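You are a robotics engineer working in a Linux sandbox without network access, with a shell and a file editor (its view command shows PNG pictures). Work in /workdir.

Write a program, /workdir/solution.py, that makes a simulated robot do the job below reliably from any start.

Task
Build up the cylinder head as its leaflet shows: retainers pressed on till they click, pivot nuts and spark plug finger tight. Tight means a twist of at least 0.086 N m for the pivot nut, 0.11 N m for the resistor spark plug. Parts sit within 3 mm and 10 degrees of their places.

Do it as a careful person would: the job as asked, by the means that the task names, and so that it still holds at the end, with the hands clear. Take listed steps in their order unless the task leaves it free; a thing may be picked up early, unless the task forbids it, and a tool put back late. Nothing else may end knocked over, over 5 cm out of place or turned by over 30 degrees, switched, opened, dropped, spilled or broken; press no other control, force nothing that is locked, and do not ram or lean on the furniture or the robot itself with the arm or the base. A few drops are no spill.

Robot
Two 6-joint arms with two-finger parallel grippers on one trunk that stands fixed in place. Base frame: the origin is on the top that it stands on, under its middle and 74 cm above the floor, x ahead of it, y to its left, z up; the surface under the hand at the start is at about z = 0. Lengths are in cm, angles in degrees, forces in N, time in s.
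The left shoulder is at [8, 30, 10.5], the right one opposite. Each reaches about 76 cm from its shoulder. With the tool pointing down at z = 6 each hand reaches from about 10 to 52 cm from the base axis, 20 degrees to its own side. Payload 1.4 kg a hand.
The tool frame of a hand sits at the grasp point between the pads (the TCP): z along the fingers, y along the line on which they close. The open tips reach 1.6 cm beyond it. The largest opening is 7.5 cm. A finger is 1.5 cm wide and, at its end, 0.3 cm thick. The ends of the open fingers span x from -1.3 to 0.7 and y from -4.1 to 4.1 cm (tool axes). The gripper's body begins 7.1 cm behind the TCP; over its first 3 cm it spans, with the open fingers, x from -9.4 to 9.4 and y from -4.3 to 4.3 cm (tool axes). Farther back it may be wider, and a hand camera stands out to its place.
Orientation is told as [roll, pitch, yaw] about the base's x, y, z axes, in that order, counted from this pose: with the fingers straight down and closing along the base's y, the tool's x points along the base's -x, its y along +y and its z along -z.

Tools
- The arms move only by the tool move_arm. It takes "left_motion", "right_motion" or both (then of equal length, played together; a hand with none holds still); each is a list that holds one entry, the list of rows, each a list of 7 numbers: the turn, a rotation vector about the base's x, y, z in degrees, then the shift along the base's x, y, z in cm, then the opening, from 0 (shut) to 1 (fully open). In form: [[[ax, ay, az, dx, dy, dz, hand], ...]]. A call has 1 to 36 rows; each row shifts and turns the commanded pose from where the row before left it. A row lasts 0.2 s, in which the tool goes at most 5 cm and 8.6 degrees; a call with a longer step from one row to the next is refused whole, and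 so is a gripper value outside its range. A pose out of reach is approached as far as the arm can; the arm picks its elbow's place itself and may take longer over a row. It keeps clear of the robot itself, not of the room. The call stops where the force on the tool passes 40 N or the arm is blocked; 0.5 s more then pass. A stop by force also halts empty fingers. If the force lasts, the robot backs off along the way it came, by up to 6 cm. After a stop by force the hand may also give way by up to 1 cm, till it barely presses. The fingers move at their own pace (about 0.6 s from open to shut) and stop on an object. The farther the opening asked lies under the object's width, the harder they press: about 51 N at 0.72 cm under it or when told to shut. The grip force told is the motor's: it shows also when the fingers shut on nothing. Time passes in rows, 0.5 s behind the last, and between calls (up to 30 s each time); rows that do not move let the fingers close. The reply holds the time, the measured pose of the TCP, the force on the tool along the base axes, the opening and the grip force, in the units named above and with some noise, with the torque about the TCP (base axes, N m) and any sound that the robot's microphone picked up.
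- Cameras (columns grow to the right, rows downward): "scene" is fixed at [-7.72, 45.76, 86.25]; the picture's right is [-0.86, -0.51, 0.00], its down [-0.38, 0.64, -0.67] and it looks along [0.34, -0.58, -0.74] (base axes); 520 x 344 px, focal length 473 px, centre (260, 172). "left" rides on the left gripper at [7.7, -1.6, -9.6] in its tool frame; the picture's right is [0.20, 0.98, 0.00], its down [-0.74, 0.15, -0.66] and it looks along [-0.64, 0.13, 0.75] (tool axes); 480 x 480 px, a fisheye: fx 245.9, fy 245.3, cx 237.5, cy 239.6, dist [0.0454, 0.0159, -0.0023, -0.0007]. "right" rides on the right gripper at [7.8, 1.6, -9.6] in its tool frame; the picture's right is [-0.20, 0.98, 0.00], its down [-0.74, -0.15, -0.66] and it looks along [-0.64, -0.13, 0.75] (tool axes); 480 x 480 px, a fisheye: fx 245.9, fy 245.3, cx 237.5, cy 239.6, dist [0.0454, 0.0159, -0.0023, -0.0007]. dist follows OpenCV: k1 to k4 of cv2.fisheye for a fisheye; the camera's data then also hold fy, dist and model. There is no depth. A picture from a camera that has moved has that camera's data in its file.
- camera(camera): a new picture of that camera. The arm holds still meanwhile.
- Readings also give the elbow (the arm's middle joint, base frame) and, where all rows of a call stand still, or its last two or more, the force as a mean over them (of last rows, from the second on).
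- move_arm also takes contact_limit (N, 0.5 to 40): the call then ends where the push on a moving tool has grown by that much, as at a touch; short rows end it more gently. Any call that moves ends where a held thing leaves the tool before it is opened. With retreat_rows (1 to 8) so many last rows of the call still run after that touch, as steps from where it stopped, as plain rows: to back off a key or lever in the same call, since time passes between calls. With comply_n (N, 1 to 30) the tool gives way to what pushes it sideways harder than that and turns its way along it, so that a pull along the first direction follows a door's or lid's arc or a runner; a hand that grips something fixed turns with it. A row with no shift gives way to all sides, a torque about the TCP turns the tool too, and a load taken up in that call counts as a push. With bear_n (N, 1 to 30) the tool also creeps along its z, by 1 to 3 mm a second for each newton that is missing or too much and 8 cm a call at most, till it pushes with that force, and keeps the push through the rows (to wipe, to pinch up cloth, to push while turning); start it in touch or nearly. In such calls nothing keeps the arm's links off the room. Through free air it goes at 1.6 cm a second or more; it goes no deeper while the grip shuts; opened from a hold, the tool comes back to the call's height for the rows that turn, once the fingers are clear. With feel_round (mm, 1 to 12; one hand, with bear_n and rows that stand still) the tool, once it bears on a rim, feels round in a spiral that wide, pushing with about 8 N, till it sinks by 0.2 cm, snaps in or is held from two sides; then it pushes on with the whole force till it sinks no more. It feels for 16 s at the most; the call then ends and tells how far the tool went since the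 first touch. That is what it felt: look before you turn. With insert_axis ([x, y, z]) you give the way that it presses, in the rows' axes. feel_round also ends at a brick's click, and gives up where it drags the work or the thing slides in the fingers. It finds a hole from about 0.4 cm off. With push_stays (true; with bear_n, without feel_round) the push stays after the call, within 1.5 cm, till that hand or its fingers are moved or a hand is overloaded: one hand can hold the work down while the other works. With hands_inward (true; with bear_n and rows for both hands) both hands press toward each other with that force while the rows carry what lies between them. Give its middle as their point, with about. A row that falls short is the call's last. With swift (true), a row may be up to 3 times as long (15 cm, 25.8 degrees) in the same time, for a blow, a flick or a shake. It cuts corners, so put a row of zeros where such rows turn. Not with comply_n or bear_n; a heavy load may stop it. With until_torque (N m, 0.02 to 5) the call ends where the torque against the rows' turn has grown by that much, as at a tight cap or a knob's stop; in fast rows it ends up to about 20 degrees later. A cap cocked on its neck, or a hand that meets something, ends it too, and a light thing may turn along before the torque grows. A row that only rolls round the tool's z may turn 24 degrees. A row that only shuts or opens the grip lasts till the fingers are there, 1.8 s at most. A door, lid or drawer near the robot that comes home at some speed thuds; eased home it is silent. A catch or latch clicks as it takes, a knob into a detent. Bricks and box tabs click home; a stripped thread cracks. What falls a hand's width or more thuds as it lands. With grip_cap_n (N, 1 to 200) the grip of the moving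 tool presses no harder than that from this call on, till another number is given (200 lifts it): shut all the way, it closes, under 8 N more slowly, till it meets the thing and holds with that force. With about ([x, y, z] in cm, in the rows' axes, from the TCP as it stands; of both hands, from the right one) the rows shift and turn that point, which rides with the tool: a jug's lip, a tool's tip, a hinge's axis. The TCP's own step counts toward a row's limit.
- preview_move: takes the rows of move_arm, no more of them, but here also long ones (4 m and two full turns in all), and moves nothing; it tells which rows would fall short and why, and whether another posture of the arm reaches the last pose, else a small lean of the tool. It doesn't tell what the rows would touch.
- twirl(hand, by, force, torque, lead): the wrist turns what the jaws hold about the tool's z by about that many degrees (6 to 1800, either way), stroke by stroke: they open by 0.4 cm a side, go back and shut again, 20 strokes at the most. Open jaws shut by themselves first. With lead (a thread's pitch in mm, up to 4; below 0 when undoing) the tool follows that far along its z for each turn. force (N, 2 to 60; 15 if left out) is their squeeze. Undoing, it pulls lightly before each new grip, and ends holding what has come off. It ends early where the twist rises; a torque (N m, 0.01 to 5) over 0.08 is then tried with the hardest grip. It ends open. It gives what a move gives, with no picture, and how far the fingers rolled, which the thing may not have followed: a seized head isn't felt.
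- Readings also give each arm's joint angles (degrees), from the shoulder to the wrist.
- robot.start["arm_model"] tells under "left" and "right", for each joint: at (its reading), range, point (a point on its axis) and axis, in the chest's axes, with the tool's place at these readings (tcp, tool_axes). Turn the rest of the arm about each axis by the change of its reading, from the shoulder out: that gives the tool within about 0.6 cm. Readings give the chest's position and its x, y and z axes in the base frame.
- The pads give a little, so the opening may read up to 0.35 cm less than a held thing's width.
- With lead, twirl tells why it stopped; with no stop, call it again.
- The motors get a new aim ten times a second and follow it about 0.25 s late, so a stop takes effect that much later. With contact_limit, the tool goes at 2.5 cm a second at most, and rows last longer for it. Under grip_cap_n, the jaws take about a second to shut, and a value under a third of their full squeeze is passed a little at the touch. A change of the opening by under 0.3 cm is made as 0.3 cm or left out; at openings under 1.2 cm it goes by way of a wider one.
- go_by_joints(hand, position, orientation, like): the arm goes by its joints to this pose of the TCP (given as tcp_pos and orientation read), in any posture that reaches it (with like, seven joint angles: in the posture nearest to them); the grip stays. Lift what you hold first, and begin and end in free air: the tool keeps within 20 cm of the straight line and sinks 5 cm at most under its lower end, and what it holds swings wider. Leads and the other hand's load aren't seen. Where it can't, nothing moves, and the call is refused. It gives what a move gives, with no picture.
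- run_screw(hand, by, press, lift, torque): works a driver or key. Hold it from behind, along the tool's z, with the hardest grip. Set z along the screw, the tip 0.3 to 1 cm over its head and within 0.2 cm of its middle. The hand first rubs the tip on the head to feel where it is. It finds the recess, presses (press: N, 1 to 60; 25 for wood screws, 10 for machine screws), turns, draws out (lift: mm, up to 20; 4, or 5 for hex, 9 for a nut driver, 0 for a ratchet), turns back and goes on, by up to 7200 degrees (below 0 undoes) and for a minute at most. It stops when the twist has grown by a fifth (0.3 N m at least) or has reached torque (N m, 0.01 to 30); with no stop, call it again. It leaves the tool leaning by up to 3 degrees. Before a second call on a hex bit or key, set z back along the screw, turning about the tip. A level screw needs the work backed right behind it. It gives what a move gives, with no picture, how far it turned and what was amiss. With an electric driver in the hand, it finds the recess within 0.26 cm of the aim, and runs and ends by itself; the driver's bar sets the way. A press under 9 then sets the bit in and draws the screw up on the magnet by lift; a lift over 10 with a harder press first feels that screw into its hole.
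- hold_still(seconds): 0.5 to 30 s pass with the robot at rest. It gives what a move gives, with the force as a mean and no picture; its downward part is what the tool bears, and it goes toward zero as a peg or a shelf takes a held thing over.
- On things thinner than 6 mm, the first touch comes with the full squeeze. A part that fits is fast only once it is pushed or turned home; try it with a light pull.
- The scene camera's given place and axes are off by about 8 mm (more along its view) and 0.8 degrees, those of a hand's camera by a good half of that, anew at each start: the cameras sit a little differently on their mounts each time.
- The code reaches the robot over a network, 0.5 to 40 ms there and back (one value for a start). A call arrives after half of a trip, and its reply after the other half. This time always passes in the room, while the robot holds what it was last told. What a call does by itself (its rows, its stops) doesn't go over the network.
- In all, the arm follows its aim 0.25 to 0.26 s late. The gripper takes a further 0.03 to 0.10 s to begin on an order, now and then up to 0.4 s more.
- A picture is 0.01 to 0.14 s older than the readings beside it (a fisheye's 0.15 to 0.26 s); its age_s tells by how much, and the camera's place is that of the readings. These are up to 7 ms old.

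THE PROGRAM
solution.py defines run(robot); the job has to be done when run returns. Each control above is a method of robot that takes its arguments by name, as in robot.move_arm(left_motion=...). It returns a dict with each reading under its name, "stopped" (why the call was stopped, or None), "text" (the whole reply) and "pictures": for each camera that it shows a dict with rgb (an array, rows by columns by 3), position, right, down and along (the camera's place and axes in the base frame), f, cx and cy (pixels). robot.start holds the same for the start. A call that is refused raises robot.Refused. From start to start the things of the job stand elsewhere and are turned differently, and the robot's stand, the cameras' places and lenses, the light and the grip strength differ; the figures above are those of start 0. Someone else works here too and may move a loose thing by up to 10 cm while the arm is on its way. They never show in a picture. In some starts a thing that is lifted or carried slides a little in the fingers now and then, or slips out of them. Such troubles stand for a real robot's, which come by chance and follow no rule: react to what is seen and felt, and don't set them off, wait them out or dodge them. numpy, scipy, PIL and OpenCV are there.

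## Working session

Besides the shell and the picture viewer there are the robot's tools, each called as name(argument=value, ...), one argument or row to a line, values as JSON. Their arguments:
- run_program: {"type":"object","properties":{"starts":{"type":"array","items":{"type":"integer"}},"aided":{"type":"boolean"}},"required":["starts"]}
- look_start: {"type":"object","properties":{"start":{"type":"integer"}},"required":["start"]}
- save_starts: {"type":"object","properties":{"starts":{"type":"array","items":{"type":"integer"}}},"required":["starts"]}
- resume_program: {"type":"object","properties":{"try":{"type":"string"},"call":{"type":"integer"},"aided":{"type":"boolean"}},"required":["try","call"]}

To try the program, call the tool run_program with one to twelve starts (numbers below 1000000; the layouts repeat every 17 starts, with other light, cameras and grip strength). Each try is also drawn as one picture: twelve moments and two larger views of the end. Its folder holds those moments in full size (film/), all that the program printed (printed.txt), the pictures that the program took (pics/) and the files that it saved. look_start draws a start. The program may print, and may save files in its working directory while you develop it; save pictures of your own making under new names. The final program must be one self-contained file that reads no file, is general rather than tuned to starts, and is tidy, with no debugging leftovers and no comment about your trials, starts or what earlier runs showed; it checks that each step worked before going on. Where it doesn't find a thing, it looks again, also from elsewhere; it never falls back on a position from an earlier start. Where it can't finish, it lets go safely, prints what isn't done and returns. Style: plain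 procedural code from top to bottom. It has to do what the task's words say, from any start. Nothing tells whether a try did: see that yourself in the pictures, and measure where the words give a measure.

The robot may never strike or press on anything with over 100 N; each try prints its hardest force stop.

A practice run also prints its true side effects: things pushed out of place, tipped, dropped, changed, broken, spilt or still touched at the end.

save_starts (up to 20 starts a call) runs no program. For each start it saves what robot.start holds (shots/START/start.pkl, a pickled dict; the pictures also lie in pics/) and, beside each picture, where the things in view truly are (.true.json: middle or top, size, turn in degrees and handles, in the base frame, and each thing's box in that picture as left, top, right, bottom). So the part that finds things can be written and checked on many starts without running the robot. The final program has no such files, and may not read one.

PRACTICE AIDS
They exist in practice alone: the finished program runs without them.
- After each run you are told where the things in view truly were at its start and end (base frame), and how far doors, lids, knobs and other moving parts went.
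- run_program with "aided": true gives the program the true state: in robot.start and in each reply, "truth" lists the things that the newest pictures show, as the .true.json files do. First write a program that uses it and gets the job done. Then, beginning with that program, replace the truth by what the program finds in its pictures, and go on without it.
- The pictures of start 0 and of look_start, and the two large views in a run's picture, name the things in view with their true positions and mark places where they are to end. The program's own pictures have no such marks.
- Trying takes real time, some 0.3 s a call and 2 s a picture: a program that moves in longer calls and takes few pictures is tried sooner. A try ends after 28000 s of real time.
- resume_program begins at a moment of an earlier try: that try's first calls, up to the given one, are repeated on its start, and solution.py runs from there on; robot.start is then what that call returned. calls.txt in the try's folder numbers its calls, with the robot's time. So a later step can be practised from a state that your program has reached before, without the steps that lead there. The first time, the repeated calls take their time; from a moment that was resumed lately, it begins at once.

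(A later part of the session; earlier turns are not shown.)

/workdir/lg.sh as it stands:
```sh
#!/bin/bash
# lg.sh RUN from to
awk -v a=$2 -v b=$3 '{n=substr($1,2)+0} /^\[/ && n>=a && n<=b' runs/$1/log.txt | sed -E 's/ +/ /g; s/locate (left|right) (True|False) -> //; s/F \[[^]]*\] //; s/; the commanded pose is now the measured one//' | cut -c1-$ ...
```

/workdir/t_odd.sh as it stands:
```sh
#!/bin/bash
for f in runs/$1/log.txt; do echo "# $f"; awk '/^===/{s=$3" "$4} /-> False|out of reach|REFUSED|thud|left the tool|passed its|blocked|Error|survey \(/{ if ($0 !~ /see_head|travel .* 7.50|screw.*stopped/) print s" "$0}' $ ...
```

run_program(
  starts=[91,92,93,94,95,96,97,98,99,100,101,102],
  aided=true,
)

```text
start 91: the program ran to its end; ended at 2599 s after 1303 calls; force stops 0; side effects: none; picture: runs/043_start91/film.png
truly, at the start (base frame, cm): push rod guide middle [42.0, 20.2, 0.8], turned -83.0 degrees; valve spring middle [14.2, 9.7, 1.5], turned -136.0 degrees; push rod middle [41.1, -9.7, 6.1], turned -90.0 degrees; rocker arm middle [24.7, -1.6, 0.9], turned -145.0 degrees; valve spring middle [36.4, 22.0, 1.5], turned -64.0 degrees; push rod middle [41.1, -14.1, 6.1], turned -90.0 degrees; rocker arm middle [26.6, -24.7, 0.9], turned -93.0 degrees; spring retainer middle [23.7, 8.0, 0.5], turned 114.0 degrees; pivot nut middle [33.2, -12.9, 0.8], turned -126.0 degrees; spring retainer middle [46.9, 4.8, 0.5], turned 124.0 degrees; pivot nut middle [25.3, -36.3, 0.8], turned 99.0 degrees; resistor spark plug middle [31.6, -21.2, 0.9], turned -116.0 degrees; cylinder head leaflet middle [65.2, 4.4, 13.3], turned -85.0 degrees
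truly, at the end (base frame, cm): push rod guide middle [38.1, 6.0, 9.3], turned -90.0 degrees; valve spring middle [34.4, 8.1, 10.0], turned -30.0 degrees; rocker arm middle [36.9, 4.0, 13.0], turned -87.0 degrees; valve spring middle [34.5, 3.9, 10.0], turned -47.0 degrees; rocker arm middle [36.9, 8.2, 13.0], turned -87.0 degrees; spring retainer middle [34.5, 3.9, 11.6], turned 113.0 degrees; pivot nut middle [37.0, 3.9, 14.0], turned -14.0 degrees; spring retainer middle [34.5, 8.1, 11.6], turned 143.0 degrees; pivot nut middle [37.0, 8.1, 13.9], turned 140.0 degrees; resistor spark plug middle [29.8, 6.0, 11.0], turned 107.0 degrees
END calls 1303 pics 331 t 2598.9 cpu 148

start 92: the program ran to its end; ended at 2351 s after 1126 calls; force stops 0; side effects: none; picture: runs/043_start92/film.png
truly, at the start (base frame, cm): push rod guide middle [47.7, 14.3, 0.8], turned -99.0 degrees; valve spring middle [38.3, 41.2, 1.5], turned -158.0 degrees; push rod middle [41.1, 0.3, 6.1], turned -90.0 degrees; rocker arm middle [13.1, -18.8, 0.9], turned 112.0 degrees; valve spring middle [19.7, 15.6, 1.5], turned -162.0 degrees; push rod middle [41.1, -4.1, 6.1], turned -90.0 degrees; rocker arm middle [16.2, 2.5, 0.9], turned 36.0 degrees; spring retainer middle [23.4, 8.9, 0.5], turned -45.0 degrees; pivot nut middle [22.4, -10.6, 0.8], turned 147.0 degrees; spring retainer middle [42.2, 27.8, 0.5], turned -21.0 degrees; pivot nut middle [25.4, 1.4, 0.8], turned 164.0 degrees; resistor spark plug middle [46.3, 1.1, 0.9], turned -116.0 degrees; cylinder head leaflet middle [65.2, 14.1, 13.3], turned -100.0 degrees
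truly, at the end (base frame, cm): push rod guide middle [38.0, 16.0, 9.3], turned -90.0 degrees; valve spring middle [34.5, 13.9, 10.0], turned -172.0 degrees; rocker arm middle [36.9, 18.2, 13.0], turned -87.0 degrees; valve spring middle [34.5, 18.1, 10.0], turned -70.0 degrees; rocker arm middle [36.9, 13.9, 13.0], turned -93.0 degrees; spring retainer middle [34.5, 13.9, 11.6], turned 9.0 degrees; pivot nut middle [37.0, 13.9, 14.0], turned 116.0 degrees; spring retainer middle [34.5, 18.1, 11.6], turned -37.0 degrees; pivot nut middle [37.0, 18.1, 13.9], turned 6.0 degrees; resistor spark plug middle [29.8, 16.0, 11.0], turned 1.0 degrees
END calls 1126 pics 318 t 2350.7 cpu 165

start 93: the program ran to its end; ended at 2162 s after 1053 calls; force stops 0; side effects: none; picture: runs/043_start93/film.png
truly, at the start (base frame, cm): push rod guide middle [41.2, 9.5, 0.8], turned 171.0 degrees; valve spring middle [46.8, 18.7, 1.5], turned -127.0 degrees; push rod middle [41.1, -19.7, 6.1], turned -90.0 degrees; rocker arm middle [23.3, 6.8, 0.9], turned -97.0 degrees; valve spring middle [45.0, -12.8, 1.5], turned 14.0 degrees; push rod middle [41.1, -24.1, 6.1], turned -90.0 degrees; rocker arm middle [47.3, -4.0, 0.9], turned -53.0 degrees; spring retainer middle [37.1, 19.2, 0.5], turned 98.0 degrees; pivot nut middle [33.7, -15.5, 0.8], turned 24.0 degrees; spring retainer middle [29.7, 12.7, 0.5], turned -24.0 degrees; pivot nut middle [20.0, -15.6, 0.8], turned -122.0 degrees; resistor spark plug middle [37.0, 7.4, 0.9], turned -98.0 degrees; cylinder head leaflet middle [64.4, -8.2, 13.3], turned -85.0 degrees
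truly, at the end (base frame, cm): push rod guide middle [38.0, -4.1, 9.3], turned -90.0 degrees; valve spring middle [34.5, -1.9, 10.0], turned -126.0 degrees; push rod middle [39.0, -1.9, 6.7], turned -75.0 degrees; rocker arm middle [36.9, -6.1, 13.0], turned -90.0 degrees; valve spring middle [34.5, -6.1, 10.0], turned -15.0 degrees; rocker arm middle [36.8, -1.9, 13.0], turned -90.0 degrees; spring retainer middle [34.5, -1.9, 11.6], turned 98.0 degrees; pivot nut middle [37.0, -1.9, 14.0], turned 75.0 degrees; spring retainer middle [34.5, -6.1, 11.6], turned -67.0 degrees; pivot nut middle [37.0, -6.1, 14.0], turned -162.0 degrees; resistor spark plug middle [29.8, -4.0, 11.0], turned -162.0 degrees
END calls 1053 pics 293 t 2162.0 cpu 143

start 94: the program ran to its end; ended at 2315 s after 1141 calls; force stops 0; side effects: none; picture: runs/043_start94/film.png
truly, at the start (base frame, cm): push rod guide middle [10.5, -3.5, 0.8], turned -152.0 degrees; valve spring middle [45.0, -13.5, 1.5], turned -8.0 degrees; push rod middle [41.1, -19.7, 6.1], turned -90.0 degrees; rocker arm middle [21.1, -14.5, 0.9], turned -145.0 degrees; valve spring middle [44.8, 21.8, 1.5], turned 49.0 degrees; push rod middle [41.1, -24.1, 6.1], turned -90.0 degrees; rocker arm middle [28.4, -28.2, 0.9], turned -73.0 degrees; spring retainer middle [40.7, 9.6, 0.5], turned 180.0 degrees; pivot nut middle [28.0, -18.4, 0.8], turned 124.0 degrees; spring retainer middle [34.2, 19.8, 0.5], turned 100.0 degrees; pivot nut middle [19.5, -32.7, 0.8], turned -36.0 degrees; resistor spark plug middle [18.9, -5.5, 0.9], turned 4.0 degrees; cylinder head leaflet middle [63.8, -9.0, 13.3], turned -94.0 degrees
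truly, at the end (base frame, cm): push rod guide middle [38.0, -4.0, 9.3], turned -90.0 degrees; valve spring middle [34.5, -6.1, 10.0], turned 0.0 degrees; push rod middle [39.0, -2.0, 6.7], turned -74.0 degrees; rocker arm middle [36.8, -6.1, 13.0], turned -91.0 degrees; valve spring middle [34.5, -1.9, 10.0], turned 72.0 degrees; push rod middle [39.0, -6.2, 6.7], turned -90.0 degrees; rocker arm middle [36.9, -1.9, 13.0], turned -89.0 degrees; pivot nut middle [37.0, -6.1, 14.0], turned 98.0 degrees; spring retainer middle [34.5, -1.9, 11.6], turned 83.0 degrees; pivot nut middle [37.0, -1.9, 14.0], turned 99.0 degrees; resistor spark plug middle [29.8, -4.0, 11.0], turned 69.0 degrees
END calls 1141 pics 331 t 2315.1 cpu 174

start 95: the program ran to its end; ended at 511 s after 246 calls; force stops 0; side effects: none; picture: runs/043_start95/film.png
truly, at the start (base frame, cm): push rod guide middle [36.4, 24.3, 0.8], turned -159.0 degrees; valve spring middle [44.8, 30.0, 1.5], turned 101.0 degrees; push rod middle [41.1, -9.7, 6.1], turned -90.0 degrees; rocker arm middle [47.6, 12.8, 0.9], turned -177.0 degrees; valve spring middle [23.7, 5.9, 1.5], turned 129.0 degrees; push rod middle [41.1, -14.1, 6.1], turned -90.0 degrees; rocker arm middle [17.1, -22.0, 0.9], turned -8.0 degrees; spring retainer middle [23.9, 36.3, 0.5], turned -45.0 degrees; pivot nut middle [22.6, 14.1, 0.8], turned -83.0 degrees; spring retainer middle [33.0, 15.6, 0.5], turned -106.0 degrees; pivot nut middle [26.5, -23.5, 0.8], turned -4.0 degrees; resistor spark plug middle [26.0, -0.9, 0.9], turned -139.0 degrees; cylinder head leaflet middle [65.7, 9.8, 13.3], turned -94.0 degrees
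truly, at the end (base frame, cm): push rod guide middle [38.0, 6.0, 9.3], turned -90.0 degrees; valve spring middle [34.4, 3.9, 10.0], turned 102.0 degrees; push rod middle [41.1, -9.7, 6.1], turned -90.0 degrees; rocker arm middle [47.6, 12.8, 0.9], turned -177.0 degrees; valve spring middle [16.1, 11.7, 1.5], turned 135.0 degrees; push rod middle [41.1, -14.1, 6.1], turned -90.0 degrees; spring retainer middle [23.9, 36.3, 0.5], turned -45.0 degrees; pivot nut middle [32.2, -39.7, 0.8], turned -90.0 degrees; spring retainer middle [34.3, 29.7, 0.5], turned -24.0 degrees; pivot nut middle [26.5, -23.5, 0.8], turned -4.0 degrees; resistor spark plug middle [16.6, -3.9, 0.9], turned 70.0 degrees
Not done: valve spring, spring retainer, spring retainer, push rod, push rod, rocker arm, rocker arm, pivot nut, pivot nut, spark plug
END calls 246 pics 88 t 511.0 cpu 100

start 96: the program ran to its end; ended at 2059 s after 949 calls; force stops 0; side effects: none; picture: runs/043_start96/film.png
truly, at the start (base frame, cm): push rod guide middle [17.4, -5.2, 0.8], turned 149.0 degrees; valve spring middle [19.8, 15.7, 1.5], turned -3.0 degrees; push rod middle [36.1, -14.7, 6.1], turned -90.0 degrees; rocker arm middle [53.0, -17.0, 0.9], turned 6.0 degrees; valve spring middle [16.3, 3.6, 1.5], turned 146.0 degrees; push rod middle [36.1, -19.1, 6.1], turned -90.0 degrees; rocker arm middle [21.5, 10.1, 0.9], turned -77.0 degrees; spring retainer middle [5.1, 12.9, 0.5], turned 121.0 degrees; pivot nut middle [32.3, -15.7, 0.8], turned -168.0 degrees; spring retainer middle [38.3, 16.9, 0.5], turned 128.0 degrees; pivot nut middle [28.2, -8.6, 0.8], turned 21.0 degrees; resistor spark plug middle [40.5, 7.9, 0.9], turned 37.0 degrees; cylinder head leaflet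 middle [56.9, 14.0, 13.3], turned -88.0 degrees
truly, at the end (base frame, cm): push rod guide middle [33.1, 1.0, 9.3], turned -91.0 degrees; valve spring middle [29.4, 3.1, 10.0], turned 88.0 degrees; rocker arm middle [31.9, -1.1, 12.9], turned -90.0 degrees; valve spring middle [29.5, -1.2, 10.0], turned 48.0 degrees; rocker arm middle [31.9, 3.0, 13.0], turned -90.0 degrees; spring retainer middle [29.5, 3.1, 11.6], turned -52.0 degrees; pivot nut middle [32.0, 3.1, 14.0], turned 100.0 degrees; spring retainer middle [29.5, -1.1, 11.6], turned 133.0 degrees; pivot nut middle [32.0, -1.1, 13.9], turned -177.0 degrees; resistor spark plug middle [24.8, 1.0, 11.0], turned 62.0 degrees
END calls 949 pics 274 t 2059.3 cpu 139

start 97: the program ran to its end; ended at 1973 s after 957 calls; force stops 0; side effects: none; picture: runs/043_start97/film.png
truly, at the start (base frame, cm): push rod guide middle [19.3, 2.0, 0.8], turned -176.0 degrees; valve spring middle [46.6, 7.3, 1.5], turned 154.0 degrees; push rod middle [41.1, -29.7, 6.1], turned -90.0 degrees; rocker arm middle [33.1, -25.9, 0.9], turned -126.0 degrees; valve spring middle [19.0, -9.4, 1.5], turned 117.0 degrees; push rod middle [41.1, -34.2, 6.1], turned -89.0 degrees; rocker arm middle [33.6, -0.9, 0.9], turned -82.0 degrees; spring retainer middle [23.3, -9.5, 0.5], turned 94.0 degrees; pivot nut middle [29.1, -49.6, 0.8], turned 100.0 degrees; spring retainer middle [34.4, 8.4, 0.5], turned -4.0 degrees; pivot nut middle [28.6, -42.4, 0.8], turned 114.0 degrees; resistor spark plug middle [20.2, -39.4, 0.9], turned 68.0 degrees; cylinder head leaflet middle [59.6, -25.5, 13.3], turned -81.0 degrees
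truly, at the end (base frame, cm): push rod guide middle [38.1, -14.1, 9.3], turned -90.0 degrees; valve spring middle [34.5, -11.9, 10.0], turned 107.0 degrees; rocker arm middle [36.9, -16.1, 13.0], turned -90.0 degrees; valve spring middle [34.5, -16.1, 10.0], turned 55.0 degrees; push rod middle [39.0, -12.0, 6.7], turned -73.0 degrees; rocker arm middle [36.9, -12.0, 13.0], turned -90.0 degrees; spring retainer middle [34.5, -11.9, 11.6], turned 108.0 degrees; pivot nut middle [37.0, -11.9, 14.0], turned -179.0 degrees; spring retainer middle [34.5, -16.1, 11.6], turned -49.0 degrees; pivot nut middle [37.0, -16.1, 14.0], turned 76.0 degrees; resistor spark plug middle [29.8, -14.0, 11.0], turned 75.0 degrees
END calls 957 pics 271 t 1973.0 cpu 118

start 98: the program ran to its end; ended at 2192 s after 980 calls; force stops 0; side effects: none; picture: runs/043_start98/film.png
truly, at the start (base frame, cm): push rod guide middle [41.5, 24.4, 0.8], turned -68.0 degrees; valve spring middle [37.4, 4.0, 1.5], turned 132.0 degrees; push rod middle [31.1, -9.7, 6.1], turned -90.0 degrees; rocker arm middle [14.6, -19.8, 0.9], turned 25.0 degrees; valve spring middle [24.7, 21.4, 1.5], turned 19.0 degrees; push rod middle [31.1, -14.1, 6.1], turned -90.0 degrees; rocker arm middle [22.2, -22.4, 0.9], turned 26.0 degrees; spring retainer middle [30.4, 22.3, 0.5], turned -118.0 degrees; pivot nut middle [11.6, 16.4, 0.8], turned 71.0 degrees; spring retainer middle [-0.6, 21.2, 0.5], turned 15.0 degrees; pivot nut middle [35.8, -12.6, 0.8], turned -161.0 degrees; resistor spark plug middle [16.9, -15.6, 0.9], turned 175.0 degrees; cylinder head leaflet middle [51.1, -3.1, 13.3], turned -91.0 degrees
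truly, at the end (base frame, cm): push rod guide middle [28.0, 6.0, 9.3], turned -90.0 degrees; valve spring middle [24.5, 3.9, 10.0], turned -167.0 degrees; rocker arm middle [26.9, 8.1, 13.0], turned -88.0 degrees; valve spring middle [24.4, 8.1, 10.0], turned -24.0 degrees; rocker arm middle [26.8, 3.9, 13.0], turned -88.0 degrees; spring retainer middle [24.5, 3.9, 11.6], turned -120.0 degrees; pivot nut middle [27.0, 8.1, 14.0], turned -13.0 degrees; spring retainer middle [24.5, 8.1, 11.6], turned 62.0 degrees; pivot nut middle [27.0, 3.9, 13.9], turned -175.0 degrees; resistor spark plug middle [19.8, 6.0, 11.0], turned 167.0 degrees
END calls 980 pics 295 t 2192.1 cpu 210

start 99: the program ran to its end; ended at 2049 s after 981 calls; force stops 0; side effects: none; picture: runs/043_start99/film.png
truly, at the start (base frame, cm): push rod guide middle [46.0, 21.4, 0.8], turned 88.0 degrees; valve spring middle [26.8, 8.3, 1.5], turned 77.0 degrees; push rod middle [41.1, -19.7, 6.1], turned -90.0 degrees; rocker arm middle [36.9, 11.0, 0.9], turned -173.0 degrees; valve spring middle [43.7, 7.7, 1.5], turned -20.0 degrees; push rod middle [41.1, -24.1, 6.1], turned -90.0 degrees; rocker arm middle [22.0, -14.0, 0.9], turned 47.0 degrees; spring retainer middle [26.9, 16.0, 0.5], turned 60.0 degrees; pivot nut middle [25.5, -41.6, 0.8], turned 57.0 degrees; spring retainer middle [47.3, -9.9, 0.5], turned 56.0 degrees; pivot nut middle [19.4, -26.5, 0.8], turned -5.0 degrees; resistor spark plug middle [31.6, -24.7, 0.9], turned -103.0 degrees; cylinder head leaflet middle [61.1, 7.6, 13.3], turned -87.0 degrees
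truly, at the end (base frame, cm): push rod guide middle [38.0, -4.0, 9.3], turned -90.0 degrees; valve spring middle [34.6, -6.1, 10.0], turned 15.0 degrees; push rod middle [39.0, -1.9, 6.7], turned -74.0 degrees; rocker arm middle [36.9, -1.8, 13.0], turned -90.0 degrees; valve spring middle [34.5, -1.9, 10.0], turned -6.0 degrees; push rod middle [39.0, -6.1, 6.7], turned -75.0 degrees; rocker arm middle [36.9, -6.1, 13.0], turned -89.0 degrees; spring retainer middle [34.5, -1.9, 11.6], turned -4.0 degrees; pivot nut middle [37.0, -6.1, 13.9], turned 93.0 degrees; spring retainer middle [34.5, -6.1, 11.6], turned -35.0 degrees; pivot nut middle [37.0, -1.9, 14.0], turned 71.0 degrees; resistor spark plug middle [29.8, -4.0, 11.0], turned 74.0 degrees
END calls 981 pics 293 t 2048.5 cpu 153

start 100: the program ran to its end; ended at 2147 s after 1055 calls; force stops 0; side effects: none; picture: runs/043_start100/film.png
truly, at the start (base frame, cm): push rod guide middle [47.4, 2.8, 0.8], turned -114.0 degrees; valve spring middle [26.0, 37.6, 1.5], turned 114.0 degrees; push rod middle [41.1, 0.3, 6.1], turned -90.0 degrees; rocker arm middle [38.3, -19.7, 0.9], turned -63.0 degrees; valve spring middle [29.6, 27.0, 1.5], turned 107.0 degrees; push rod middle [41.1, -4.1, 6.1], turned -90.0 degrees; rocker arm middle [35.1, 1.0, 0.9], turned 63.0 degrees; spring retainer middle [39.6, 33.3, 0.5], turned 95.0 degrees; pivot nut middle [14.6, -8.4, 0.8], turned -49.0 degrees; spring retainer middle [41.7, 26.0, 0.5], turned -94.0 degrees; pivot nut middle [18.7, 13.3, 0.8], turned -123.0 degrees; resistor spark plug middle [24.5, 10.8, 0.9], turned -155.0 degrees; cylinder head leaflet middle [65.6, 8.8, 13.3], turned -80.0 degrees
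truly, at the end (base frame, cm): push rod guide middle [38.0, 16.0, 9.3], turned -90.0 degrees; valve spring middle [34.5, 18.1, 10.0], turned 69.0 degrees; rocker arm middle [36.9, 13.9, 13.0], turned -90.0 degrees; valve spring middle [34.5, 13.9, 10.0], turned 106.0 degrees; rocker arm middle [36.9, 18.1, 13.0], turned -90.0 degrees; spring retainer middle [34.5, 13.9, 11.6], turned 80.0 degrees; pivot nut middle [37.0, 13.9, 13.9], turned -159.0 degrees; spring retainer middle [34.5, 18.1, 11.6], turned -56.0 degrees; pivot nut middle [37.0, 18.1, 14.0], turned 10.0 degrees; resistor spark plug middle [29.8, 16.0, 11.0], turned -41.0 degrees
END calls 1055 pics 311 t 2147.3 cpu 137

start 101: the program ran to its end; ended at 2163 s after 1058 calls; force stops 0; side effects: none; picture: runs/043_start101/film.png
truly, at the start (base frame, cm): push rod guide middle [44.1, 26.2, 0.8], turned -78.0 degrees; valve spring middle [37.4, 10.0, 1.5], turned 28.0 degrees; push rod middle [41.1, -14.7, 6.1], turned -90.0 degrees; rocker arm middle [32.7, -19.8, 0.9], turned -93.0 degrees; valve spring middle [23.8, 16.6, 1.5], turned 40.0 degrees; push rod middle [41.1, -19.1, 6.1], turned -90.0 degrees; rocker arm middle [30.9, -40.3, 0.9], turned -129.0 degrees; spring retainer middle [49.8, 2.4, 0.5], turned 77.0 degrees; pivot nut middle [20.5, -25.6, 0.8], turned 84.0 degrees; spring retainer middle [45.3, 12.4, 0.5], turned 100.0 degrees; pivot nut middle [46.1, -6.8, 0.8], turned 151.0 degrees; resistor spark plug middle [32.5, -24.6, 0.9], turned -161.0 degrees; cylinder head leaflet middle [66.0, -4.2, 13.3], turned -98.0 degrees
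truly, at the end (base frame, cm): push rod guide middle [38.1, 1.0, 9.3], turned -90.0 degrees; valve spring middle [34.6, 3.1, 10.0], turned 148.0 degrees; push rod middle [39.0, -1.2, 6.7], turned -104.0 degrees; rocker arm middle [36.9, 3.2, 13.0], turned -87.0 degrees; valve spring middle [34.5, -1.1, 10.0], turned 130.0 degrees; push rod middle [39.0, 3.1, 6.7], turned -75.0 degrees; rocker arm middle [36.8, -1.1, 13.0], turned -90.0 degrees; spring retainer middle [34.5, 3.1, 11.6], turned 36.0 degrees; pivot nut middle [37.0, -1.1, 14.0], turned 151.0 degrees; spring retainer middle [34.5, -1.1, 11.6], turned 114.0 degrees; pivot nut middle [37.0, 3.1, 13.9], turned -24.0 degrees; resistor spark plug middle [29.8, 1.0, 11.0], turned 105.0 degrees
END calls 1058 pics 305 t 2162.6 cpu 140

start 102: the program ran to its end; ended at 2011 s after 973 calls; force stops 1, the hardest at 44 N; side effects: none; picture: runs/043_start102/film.png
truly, at the start (base frame, cm): push rod guide middle [18.5, -20.9, 0.8], turned 128.0 degrees; valve spring middle [11.9, 1.8, 1.5], turned 93.0 degrees; push rod middle [36.1, -19.7, 6.1], turned -90.0 degrees; rocker arm middle [34.9, 7.4, 0.9], turned -61.0 degrees; valve spring middle [18.5, -4.7, 1.5], turned -126.0 degrees; push rod middle [36.1, -24.1, 6.1], turned -90.0 degrees; rocker arm middle [25.6, -28.9, 0.9], turned -12.0 degrees; spring retainer middle [43.2, -18.2, 0.5], turned 29.0 degrees; pivot nut middle [8.5, -3.3, 0.8], turned 129.0 degrees; spring retainer middle [37.0, 14.4, 0.5], turned -1.0 degrees; pivot nut middle [45.9, -27.5, 0.8], turned 19.0 degrees; resistor spark plug middle [42.7, -9.3, 0.9], turned -6.0 degrees; cylinder head leaflet middle [61.7, -1.3, 13.3], turned -89.0 degrees
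truly, at the end (base frame, cm): push rod guide middle [33.0, -4.0, 9.3], turned -90.0 degrees; valve spring middle [29.5, -6.1, 10.0], turned -28.0 degrees; rocker arm middle [31.9, -1.9, 13.0], turned -90.0 degrees; valve spring middle [29.5, -1.9, 10.0], turned -80.0 degrees; rocker arm middle [31.8, -6.1, 13.0], turned -93.0 degrees; spring retainer middle [29.5, -6.1, 11.6], turned -34.0 degrees; pivot nut middle [32.0, -6.1, 14.0], turned 101.0 degrees; spring retainer middle [29.5, -1.9, 11.6], turned 5.0 degrees; pivot nut middle [32.0, -1.9, 13.9], turned 67.0 degrees; resistor spark plug middle [24.8, -4.0, 11.0], turned -28.0 degrees
END calls 973 pics 284 t 2011.2 cpu 129
```

```bash
cd /workdir; ./lg.sh 043_start95 30 250 170 | grep -v '! move_arm' | grep -v "locate\|see_in_hand" | head -90; grep "^===" runs/043_start95/log.txt
```

```text
[40] find_head -> <14> [36.38 6.09 0.02] [array([64.4 , 9.74])] (7s)
[40] find_stand <14> -> True [array([ 40.53, -13.91]), array([40.51, -9.51])] T[41.1, -9.7, 6.1] y-90.0 t2 z[0.4, 11.9] T[41.1, -14.1, 6.1] y-90.0 t2 z[0.4, 11.9] (6s)
[53] survey {} [36.38 6.09 0. ] <14> -> None 
[53] choose_move guide (0,0) -> (10.16,left,{},None) at [35.63 24.48 0.8 ] lean 20 skew 0.0 w 6.62 
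[56] see_on_table left guide 25 -> True 0.79 [35.69 24.5 0.8 ] 
[58] see_on_table left guide 8 -> True 0.78 [35.71 24.52 0.8 ] 
[62] feel_table left guide -> True 1.71 
[63] see_on_table left guide 5 -> True 0.78 [35.73 24.53 0.83] 
[68] pick left guide {} -> True w 6.57 T[36.3, 24.3, 4.1] y-158.0 t1 z[3.3, 5.0] 
[72] watch right guide left (-3,0,3.53,7.05) -> True 
[76] [-0.1 0.08 15.38] tilt [1.43 0.03] s 0.74 0.25 ih [-0.01 -0.01 0.1 0.92] w 6.57 T[38.0, 6.1, 16.3] y-90.0 t1 z[15.4, 17.1] 
[83] [ 0.14 0.09 14.25] tilt [-4.57 -0.18] s 0.74 0.21 ih [-0.01 -0. 0.27 -3.52] w 6.55 T[38.1, 6.1, 15.2] y-89.0 t5 z[14.2, 16.3] 
[89] [ 0.06 -0.01 14.38] tilt [-2.57 -0.04] s 0.74 0.22 ih [ 0. -0.01 0.32 -5.85] w 6.55 T[38.1, 6.0, 15.3] y-90.0 t4 z[14.3, 16.3] 
[96] [ 0.18 -0.13 14.27] tilt [-3.5 0.12] s 0.72 0.16 ih [-0.05 -0.01 0.46 -9.3 ] w 6.55 T[38.2, 5.9, 15.2] y-90.0 t6 z[14.2, 16.2] 
[103] [ 0.19 0.06 14.17] tilt [-6.1 -0.05] s 0.74 0.19 ih [ -0.09 -0. 0.6 -15.34] w 6.54 T[38.1, 6.0, 15.2] y-90.0 t7 z[14.1, 16.3] 
[105] [ 0.15 0.01 14.17] tilt [-5.73 0.24] s 0.74 0.20 ih [ -0.08 -0.01 0.59 -15.11] w 6.54 T[38.1, 6.0, 15.2] y-90.0 t7 z[14.1, 16.3] 
[108] [ 0.02 0.06 13.04] tilt [-6.08 -0.07] s 0.73 0.11 ih [ -0.05 -0.02 0.55 -15.59] w 6.54 T[38.0, 6.0, 14.1] y-90.0 t6 z[13.0, 15.1] 
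[111] [-0.02 -0.02 11.5 ] tilt [-6.09 -0.03] s 0.73 0.11 ih [ -0.02 -0.03 0.52 -15.49] w 6.54 T[38.0, 6.0, 12.5] y-90.0 t6 z[11.4, 13.5] 
[114] [ 0.1 -0. 8.53] tilt [-5.21 -0.06] s 0.68 0.04 ih [ -0.13 0. 0.6 -14.51] w 6.54 T[38.0, 6.0, 9.5] y-90.0 t6 z[8.5, 10.6] 
[114] pass_gates left [0. 0. 8.45] True -> True 
[118] see_seated left guide True -> 0.77 T[38.0, 6.0, 9.3] y-90.0 t0 z[8.5, 10.2] 
[118] seated left guide True True -> True 
[118] insert left [0. 0. 8.45] -> True (8s)
[118] choose_move spring (-2.50,-2.10) -> (4.93,left,{},None) at [22.93 6.17 1.5 ] lean 20 skew 0.0 w 2.1 
[118] choose_move spring (-2.50,-2.10) -> (4.91,left,{},None) at [44. 30.23 1.5 ] lean 20 skew 0.0 w 2.1 
[121] see_on_table left spring 25 -> True 0.62 [44.64 30.67 1.5 ] 
[123] see_on_table left spring 8 -> True 0.57 [44.61 30.66 1.5 ] 
[125] feel_table left spring -> True 3.44 
[126] see_on_table left spring 5 -> True 0.59 [44.63 30.59 1.64] 
[133] pick left spring {} -> True w 2.0 T[44.8, 30.1, 4.8] y102.0 t1 z[3.3, 6.3] (4s)
[137] watch right spring left (-3,0,2.70,5.40) -> True 
[139] [-2.64 -2.11 14.01] tilt [-3.88 0.18] s 0.72 -0.01 ih [ 0.41 0. 0.03 -3.84] w 2.0 T[34.1, 3.9, 15.7] y102.0 t0 z[14.2, 17.2] 
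[143] [-2.52 -2.03 12.54] tilt [ 4.14 -0.22] s 0.71 -0.03 ih [0.35 0.03 0.19 0.26] w 2.0 T[34.4, 4.0, 14.3] y102.0 t4 z[12.7, 15.9] 
[148] [-2.45 -2.05 12.96] tilt [-2.71 -0.09] s 0.70 -0.02 ih [ 0.34 0.02 0.16 -2.29] w 2.0 T[34.2, 4.0, 14.7] y102.0 t1 z[13.1, 16.2] 
[153] [-2.61 -2.16 12.88] tilt [-0.23 0.38] s 0.70 -0.01 ih [ 0.38 0. 0.09 -2.45] w 2.0 T[34.2, 3.9, 14.6] y102.0 t2 z[13.1, 16.1] 
[157] [-2.54 -2.03 12.87] tilt [0.65 0.12] s 0.71 -0.01 ih [ 0.38 0.01 0.09 -1.95] w 1.99 T[34.3, 4.0, 14.6] y102.0 t2 z[13.0, 16.1] 
[160] [-2.18 -1.93 11.59] tilt [ 3.86 -0.82] s 0.70 -0.10 ih [-0.11 0.06 0.12 1.18] w 1.99 T[34.3, 4.0, 13.2] y102.0 t2 z[11.6, 14.7] 
[163] [-1.94 -2.04 8.38] tilt [3.27 0.39] s 0.73 -0.07 ih [-0.16 0.07 0.17 1.04] w 1.99 T[34.5, 3.9, 10.0] y102.0 t1 z[8.5, 11.6] 
[163] pass_gates left [-2.5 -2.1 8.45] True -> True (3s)
[167] see_seated left spring True -> 0.54 T[34.4, 3.9, 10.0] y102.0 t0 z[8.5, 11.5] 
[167] seated left spring True True -> True 
[167] insert left [-2.5 -2.1 8.45] -> True (12s)
[167] choose_move spring (-2.50,2.10) -> (4.86,left,{},None) at [22.93 6.17 1.5 ] lean 20 skew 0.0 w 2.1 
[170] see_on_table left spring 25 -> True 0.61 [23.76 6.24 1.5 ] 
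[172] see_on_table left spring 8 -> True 0.61 [23.84 6.35 1.5 ] 
[175] feel_table left spring -> False 0.83 
[176] pick left spring {} -> False w 3.29 T[23.7, 5.9, 1.5] y129.0 t0 z[0.0, 3.0] (2s)
[176] choose_move spring (-2.50,2.10) -> (5.54,right,{},None) at [23.84 6.35 1.5 ] lean 30 skew 0.0 w 2.1 
[179] see_on_table right spring 25 -> True 0.40 [27.59 6.95 1.5 ] 
[180] pick right spring {} -> False w 3.29 T[34.4, 3.9, 10.0] y102.0 t0 z[8.5, 11.5] 
[180] choose_move spring (-2.50,2.10) -> (inf,None,None,None) (5s)
[180] choose_clearing spring -> (None,None) (2s)
[180] choose_clearing plug -> (right,{}) 
[182] see_on_table right plug 25 -> True 0.71 [25.35 -1.12 0.97] 
[184] see_on_table right plug 8 -> True 0.74 [25.33 -1.13 0.97] 
[186] feel_table right plug -> True 1.94 
[187] see_on_table right plug 5 -> True 0.69 [25.37 -1.12 1.16] 
[192] pick right plug {} -> True w 2.09 T[26.1, -1.0, 4.1] y-132.0 t95 z[2.3, 5.9] 
[199] see_on_table right plug 15 -> True 0.70 [15.81 -3.99 1.03] 
[199] set_down right [19.16 -5.83 1.03] -> True 
[199] empty_hand right -> None 
[199] make_room spring -> True (4s)
[199] choose_move spring (-2.50,2.10) -> (inf,None,None,None) (5s)
[199] choose_clearing spring -> (None,None) 
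[199] choose_clearing nut -> (right,{}) 
[201] see_on_table right nut 25 -> True 0.68 [21.86 14.15 0.75] 
[203] see_on_table right nut 8 -> True 0.69 [21.9 14.2 0.75] 
[206] feel_table right nut -> True 2.20 
[207] see_on_table right nut 5 -> True 0.67 [22.07 14.06 0.84] 
[212] pick right nut {} -> True w 1.62 T[22.6, 14.0, 4.1] y-85.0 t90 z[3.4, 4.9] 
[218] see_on_table right nut 15 -> True 0.75 [ 32.07 -40.04 0.75] 
[218] set_down right [ 33.18 -40. 0.75] -> True 
[218] empty_hand right -> None 
[218] make_room spring -> True (4s)
[218] choose_move spring (-2.50,2.10) -> (inf,None,None,None) (6s)
[218] choose_clearing spring -> (None,None) 
[218] choose_clearing retainer -> (left,{}) 
[221] see_on_table left retainer 25 -> False 0.86 [32.27 15.78 0.45] T[33.0, 15.6, 0.5] y-106.0 t0 z[0.0, 0.9] 
[222] pick left retainer {} -> False w 3.29 T[33.0, 15.6, 0.5] y-106.0 t0 z[0.0, 0.9] 
[222] empty_hand left -> None 
[222] make_room spring -> True (2s)
[225] survey (retainer) [32.27 15.78 0.45] -> None 
[225] choose_move spring (-2.50,2.10) -> (inf,None,None,None) (5s)
[225] choose_clearing spring -> (None,None) 
[225] choose_clearing retainer -> (left,{}) 
[227] see_on_table left retainer 25 -> True 0.81 [32.34 16.03 0.45] 
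[229] see_on_table left retainer 8 -> True 0.79 [32.4 16.02 0.45] 
[232] feel_table left retainer -> True 1.72 
[233] see_on_table left retainer 5 -> True 0.81 [32.33 15.77 0.44] 
[239] pick left retainer {} -> True w 1.96 T[32.8, 15.7, 3.9] y-114.0 t0 z[3.4, 4.3] 
=== step 0 guide (0, 0) call 53 t 119.9 cpu 25
=== step 1 spring (-2.5, -2.1) call 118 t 217.8 cpu 34
=== step 2 spring (-2.5, 2.1) call 167 t 302.0 cpu 52
```

```bash
cd /workdir && ./t_odd.sh '043_*' 130 | grep -v "start95" | awk '/^#/{print; next} {print}' | head -120
```

```text
# runs/043_start100/log.txt
4 retainer [290] pick left retainer {} -> False F [-0.4, 0.2, -1.8] w 3.4 T[50.1, 24.9, 0.5] y-85.0 t0 z[0.0, 0.9] 
4 retainer [293] see_on_table left retainer 25 -> False 0.17 [42.14 26.15 0.45] T[50.1, 24.9, 0.5] y-85.0 t0 z[0.0, 0.9] 
4 retainer [294] pick left retainer {} -> False F [-0.9, -0.1, 0.9] w 3.4 T[50.1, 24.9, 0.5] y-85.0 t0 z[0.0, 0.9] 
4 retainer [296] survey (retainer) [42.14 26.15 0.45] -> None 
# runs/043_start101/log.txt
1 spring [119] pick right spring {} -> False F [0.2, 0.0, -1.2] w 3.35 T[23.8, 16.6, 1.5] y40.0 t0 z[0.0, 3.0] (4s)
4 retainer [323] pick left retainer {} -> False F [0.1, 0.8, -0.3] w 3.42 T[49.8, 2.4, 0.5] y77.0 t0 z[0.0, 0.9] 
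10 nut [784] see_on_table left nut 5 -> False 0.39 [15.95 -3.97 0.94] T[16.7, -3.6, 0.8] y151.0 t90 z[0.0, 1.5] 
10 nut [785] pick left nut {} -> False F [-0.5, -0.4, -1.6] w 2.92 T[16.7, -3.6, 0.8] y151.0 t90 z[0.0, 1.5] 
10 nut [799] survey (nut) [15.95 -3.97 0.75] -> None 
# runs/043_start102/log.txt
2 spring [154] feel_table right spring -> False 0.91 
2 spring [155] pick right spring {} -> False F [0.3, -0.7, -0.8] w 3.31 T[18.5, -4.7, 1.5] y-126.0 t0 z[0.0, 3.0] (2s)
8 rocker [571] pass_gates right [ 0. 2.1 12.1] True -> False 
11 plug [904] travel left [21.44 48.39 24. ] -> False NO WAY 
# runs/043_start91/log.txt
3 retainer [189] see_on_table left retainer 25 -> False 0.03 [45.96 5.53 0.45] T[52.9, 5.5, 0.5] y108.0 t0 z[0.0, 0.9] 
3 retainer [190] pick left retainer {} -> False F [-3.0, 1.1, -0.3] w 3.33 T[52.9, 5.5, 0.5] y108.0 t0 z[0.0, 0.9] 
3 retainer [193] survey (retainer) [45.96 5.53 0.45] -> None 
4 retainer [337] pass_gates left [-2.5 2.1 11.2] True -> False 
4 retainer [382] pass_gates left [-2.5 2.1 11.2] True -> False 
9 nut [779] screw left nut 30 20 120 -> False 
9 nut [794] screw left nut 25 20 120 -> False 
10 nut [944] screw left nut 20 20 120 -> False 
10 nut [959] screw left nut 35 20 120 -> False 
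10 nut [974] screw left nut 20 20 120 -> False 
10 nut [989] screw left nut 40 10 120 -> False 
11 plug [1204] screw left plug 15 20 120 -> False 
11 plug [1219] screw left plug 25 0 120 -> False 
11 plug [1233] screw left plug 35 30 120 -> False 
11 plug [1248] screw left plug 10 0 120 -> False 
# runs/043_start92/log.txt
2 spring [253] pass_gates left [-2.5 2.1 8.45] True -> False (4s)
7 rocker [534] pick left rocker {} -> False F [-2.2, 2.5, 0.1] w 3.19 T[13.0, -18.6, 0.9] y112.0 t0 z[0.0, 1.7] 
8 rocker [613] pick left rocker {} -> False F [2.3, -3.0, 0.0] w 3.13 T[13.0, -18.6, 0.9] y112.0 t0 z[0.0, 1.7] 
8 rocker [625] pick left rocker {} -> False F [-0.2, 0.7, -0.9] w 3.13 T[12.8, -18.1, 0.9] y108.0 t0 z[0.0, 1.7] 
8 rocker [659] pick left rocker {} -> False F [-1.3, 0.7, -1.4] w 3.13 T[31.6, -20.3, 0.9] y-151.0 t0 z[0.0, 1.7] 
# runs/043_start93/log.txt
# runs/043_start94/log.txt
0 guide [66] ! move_arm set_down/travel ['stopped in row 5 (left hand): the held thing left the tool']
0 guide [66] travel left [19.72 12.96 5.38] -> False NO WAY 
0 guide [66] set_down left [22. 10.96 0. ] -> False 
0 guide [70] survey (guide) [15.23 -2.89 8.24] -> None 
1 spring [212] pass_gates right [-2.5 -2.1 8.45] True -> False (4s)
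1 spring [229] pass_gates right [-2.5 -2.1 8.45] True -> False 
2 spring [175] feel_table left spring -> False 0.83 
2 spring [176] pick left spring {} -> False F [0.6, -0.1, -1.1] w 3.29 T[23.7, 5.9, 1.5] y129.0 t0 z[0.0, 3.0] (2s)
2 spring [180] pick right spring {} -> False F [-0.5, -1.3, 0.5] w 3.29 T[34.4, 3.9, 10.0] y102.0 t0 z[8.5, 11.5] 
2 spring [221] see_on_table left retainer 25 -> False 0.86 [32.27 15.78 0.45] T[33.0, 15.6, 0.5] y-106.0 t0 z[0.0, 0.9] 
2 spring [222] pick left retainer {} -> False F [-0.1, 0.3, -0.4] w 3.29 T[33.0, 15.6, 0.5] y-106.0 t0 z[0.0, 0.9] 
2 spring [225] survey (retainer) [32.27 15.78 0.45] -> None 
2 spring [245] make_room spring -> False 
# runs/043_start96/log.txt
4 retainer [305] travel left [ 3.63 13.47 5.33] 3.40 -> False NO WAY 
4 retainer [305] pick left retainer {} -> False F [-1.2, 1.9, -0.3] w 1.16 T[5.1, 12.9, 0.5] y121.0 t0 z[0.0, 0.9] 
4 retainer [322] watch right retainer left (-3,0,1.33,2.65) -> False 
# runs/043_start97/log.txt
11 plug [823] see_on_table right plug 25 -> False 0.07 [ 20.05 -39.91 0.97] T[23.5, -30.5, 0.9] y75.0 t92 z[-0.2, 2.0] 
11 plug [824] pick right plug {} -> False F [-0.4, 0.8, 0.3] w 3.32 T[23.5, -30.5, 0.9] y75.0 t92 z[-0.2, 2.0] 
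11 plug [826] survey (plug) [ 20.05 -39.91 0.97] -> None 
# runs/043_start98/log.txt
 [47] travel left [21.44 48.38 24. ] -> False NO WAY (3s)
1 spring [121] see_on_table left spring 25 -> False 0.23 [22.94 21.75 1.5 ] T[19.2, 22.4, 1.5] y19.0 t0 z[0.0, 3.0] 
1 spring [122] pick left spring {} -> False F [0.0, 0.4, -0.9] w 3.31 T[19.2, 22.4, 1.5] y19.0 t0 z[0.0, 3.0] 
1 spring [124] survey (spring) [22.94 21.75 1.5 ] -> None 
4 retainer [307] travel left [-2.5 21.55 5.31] 3.40 -> False NO WAY (2s)
4 retainer [307] pick left retainer {} -> False F [-1.1, 2.0, -2.3] w 1.12 T[-0.6, 21.2, 0.5] y15.0 t0 z[0.0, 0.9] (2s)
4 retainer [307] travel left [-2.65 20.99 5.2 ] 3.40 -> False NO WAY 
4 retainer [307] pick left retainer {} -> False F [-1.1, 2.0, -2.3] w 1.12 T[-0.6, 21.2, 0.5] y15.0 t0 z[0.0, 0.9] 
4 retainer [307] travel left [-2.5 21.55 5.31] 3.40 -> False NO WAY (2s)
4 retainer [307] pick left retainer {} -> False F [-1.1, 2.0, -2.3] w 1.12 T[-0.6, 21.2, 0.5] y15.0 t0 z[0.0, 0.9] (2s)
4 retainer [307] travel left [-2.65 20.99 5.2 ] 3.40 -> False NO WAY 
4 retainer [307] pick left retainer {} -> False F [-1.1, 2.0, -2.3] w 1.12 T[-0.6, 21.2, 0.5] y15.0 t0 z[0.0, 0.9] 
4 retainer [307] travel left [-2.9 21.4 5.14] 3.40 -> False NO WAY 
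4 retainer [307] pick left retainer {} -> False F [-1.1, 2.0, -2.3] w 1.12 T[-0.6, 21.2, 0.5] y15.0 t0 z[0.0, 0.9] 
6 rod [420] pick left rod {} -> False F [-1.3, 3.1, -0.4] w 1.79 T[31.1, -14.1, 6.1] y-90.0 t2 z[0.4, 11.9] 
8 rocker [541] watch left rocker right (-3,0,1.63,3.25) -> False 
10 nut [715] feel_table left nut -> False 0.83 
10 nut [716] pick left nut {} -> False F [-0.4, 0.1, -1.4] w 2.94 T[11.6, 16.4, 0.8] y71.0 t90 z[0.0, 1.5] 
# runs/043_start99/log.txt
 [51] travel left [21.44 48.39 24. ] -> False NO WAY (3s)
11 plug [876] pass_gates right [-7.2 0. 7.8] True -> False 
```

```bash
cd /workdir && ./lg.sh 043_start91 745 1000 170 | grep -v "locate\|see_in_hand\|s 0\.[0-9]* .* ih" | cut -c1-170 | head -60; python3 t_raw.py 043_start91 765 781 left | cut -c1-200; cat t_raw.py
```

```text
[760] pass_gates left [ 0. -2.1 13.5] True -> True 
[764] see_seated left nut True -> 0.77 T[37.0, 3.9, 14.7] y-18.0 t0 z[13.5, 15.8] 
[764] seated left nut True True -> True 
[764] insert left [ 0. -2.1 13.5] -> True (4s)
[764] choose_turn left nut -> (1.98,30,20,120) 
[764] choose_turn right nut -> (2.78,40,110,120) 
[779] screw left nut 30 20 120 -> False 
[779] choose_turn left nut -> (2.75,25,20,120) 
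[779] choose_turn right nut -> (2.78,40,110,120) 
[794] screw left nut 25 20 120 -> False 
[794] choose_turn left nut -> (3.13,40,10,120) 
[794] choose_turn right nut -> (2.78,40,110,120) 
[869] ! move_arm tighten/screw ['stopped in row 3 (right hand): the torque grew by the amount asked']
[873] ! move_arm tighten/screw ['stopped in row 3 (right hand): the torque grew by the amount asked']
[876] screw right nut 40 110 120 -> True 
[877] see_seated right nut False -> 0.75 T[37.0, 3.9, 14.0] y-14.0 t0 z[12.8, 15.1] 
[877] seated right nut False True -> True 
[877] tighten nut -> True (2s)
[877] choose_move nut (0,2.10) -> (8.09,right,{},None) at [ 24.93 -36.26 0.75] lean 35 skew 0.0 w 1.73 
[880] see_on_table right nut 25 -> True 0.78 [ 25.09 -36.3 0.75] 
[882] see_on_table right nut 8 -> True 0.78 [ 25.14 -36.28 0.75] 
[886] feel_table right nut -> True 1.94 
[887] see_on_table right nut 5 -> True 0.74 [ 25.19 -36.21 1.26] 
[892] pick right nut {} -> True w 1.63 T[25.3, -36.5, 4.1] y100.0 t90 z[3.3, 4.8] 
[896] watch left nut right (-3,0,1.03,2.05) -> True 
[924] pass_gates right [ 0. 2.1 13.5] True -> True 
[928] see_seated right nut True -> 0.69 T[37.0, 8.1, 14.7] y148.0 t0 z[13.5, 15.8] 
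[928] seated right nut True True -> True 
[928] insert right [ 0. 2.1 13.5] -> True (4s)
[928] choose_turn left nut -> (1.68,20,20,120) 
[928] choose_turn right nut -> (4.12,30,80,60) 
[944] screw left nut 20 20 120 -> False 
[944] choose_turn left nut -> (2.48,35,20,120) 
[944] choose_turn right nut -> (4.11,30,80,60) 
[959] screw left nut 35 20 120 -> False 
[959] choose_turn left nut -> (3.04,20,20,120) 
[959] choose_turn right nut -> (4.09,30,80,60) 
[974] screw left nut 20 20 120 -> False 
[974] choose_turn left nut -> (3.64,40,10,120) 
[974] choose_turn right nut -> (4.08,30,80,60) 
[989] screw left nut 40 10 120 -> False 
[989] choose_turn left nut -> (4.61,20,20,120) 
[989] choose_turn right nut -> (4.06,30,80,60) 
765 travel act [38.33  5.22 19.78] c-a [-0.98 -0.73 -0.68] dj [-1.59 -1.72  3.74 -2.9   0.39 -2.06] F [-2.1, 0.0, -1.0]
766 travel act [37.18  3.78 19.36] c-a [-1.12 -0.66 -1.02] dj [-2.15  0.27  1.84  0.14  1.03 -1.62] F [0.0, 0.1, 1.1]
768 settle act [37.23  3.64 18.05] c-a [-1.33 -0.92 -0.05] dj [-2.23 -1.61  2.44 -0.91  0.17 -2.43] F [1.9, -1.6, 1.6]
769 settle act [36.34  3.17 17.95] c-a [-1.29 -0.94 -0.07] dj [-2.11 -1.13  1.69 -0.41 -0.1  -2.61] F [2.2, -2.1, 0.6]
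770 settle act [36.26  3.03 18.1 ] c-a [-1.28 -0.9  -0.23] dj [-2.23 -1.33  2.43 -0.99  0.27 -2.35] F [2.2, -2.1, 0.9]
771 settle act [36.21  3.03 18.06] c-a [-1.27 -0.92 -0.28] dj [-2.2  -1.28  2.46 -1.09  0.15 -2.22] F [1.6, -2.8, 1.6]
772 screw act [36.21  2.96 16.98] c-a [-1.28 -0.87 -0.2 ] dj [-2.15 -1.29  2.26 -0.91  0.14 -2.16] F [1.0, -1.6, 0.0]
773 screw act [36.19  2.86 16.94] c-a [-1.26 -0.77 -0.16] dj [-2.08 -1.13  1.91 -0.46  0.25 -2.22] F [2.6, -1.4, 0.9]
774 screw act [37.25  3.99 16.83] c-a [-0.05 -0.11 -0.24] dj [-0.83 -1.64  2.82 -3.02  1.75 -1.47] F [-3.8, -0.9, 0.3]
775 screw act [37.82  4.51 16.81] c-a [-0.62 -0.63 -0.22] dj [-1.66 -1.69  2.91 -2.81  1.21 -1.46] F [-0.5, 0.6, -0.4]
776 screw act [37.12  3.61 17.42] c-a [-0.96 -0.82 -0.61] dj [-2.08  0.1   1.21 -0.06  0.96 -2.29] F [-1.2, 1.4, -1.2]
777 screw act [37.55  3.39 17.58] c-a [-1.39 -0.6  -0.77] dj [-2.03  0.12  1.23  1.01  0.29 -1.96] F [-0.4, 1.1, -0.1]
778 screw act [37.45  3.49 17.56] c-a [-1.29 -0.7  -0.75] dj [-1.98  0.14  1.2   0.69  0.15 -1.93] F [0.0, 0.7, -0.7]
779 rise act [38.3   4.04 20.  ] c-a [-0.89 -0.71 -0.53] dj [-1.57  0.06  0.98  0.2   0.13 -1.46] F [-1.9, 1.5, -1.8]
780 travel act [37.25  3.5  19.48] c-a [-1.02 -0.83 -0.64] dj [-1.76 -0.06  1.45 -0.06  0.06 -2.08] F [-2.8, 3.5, -3.1]
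[-43.77  25.57  42.99  96.91  21.41 -61.11]
from dv import *
run,a,b,h=sys.argv[1],int(sys.argv[2]),int(sys.argv[3]),sys.argv[4]
D=load(run); R=D['replies']
for k,(c,n,st,r,cmd) in enumerate(R):
    if a<=c<=b and n!='camera':
        JOB['reply']=r; j=joints_now(h); C=R[k+1][4][h]
        print(c,st.split('/')[-1][:8],'act',np.array(r[h+'_tcp_pos']),'c-a',C[:3,3]-r[h+'_tcp_pos'],'dj',read_joints(h,C)-j,'F',r[h+'_force'])
print(j)
```

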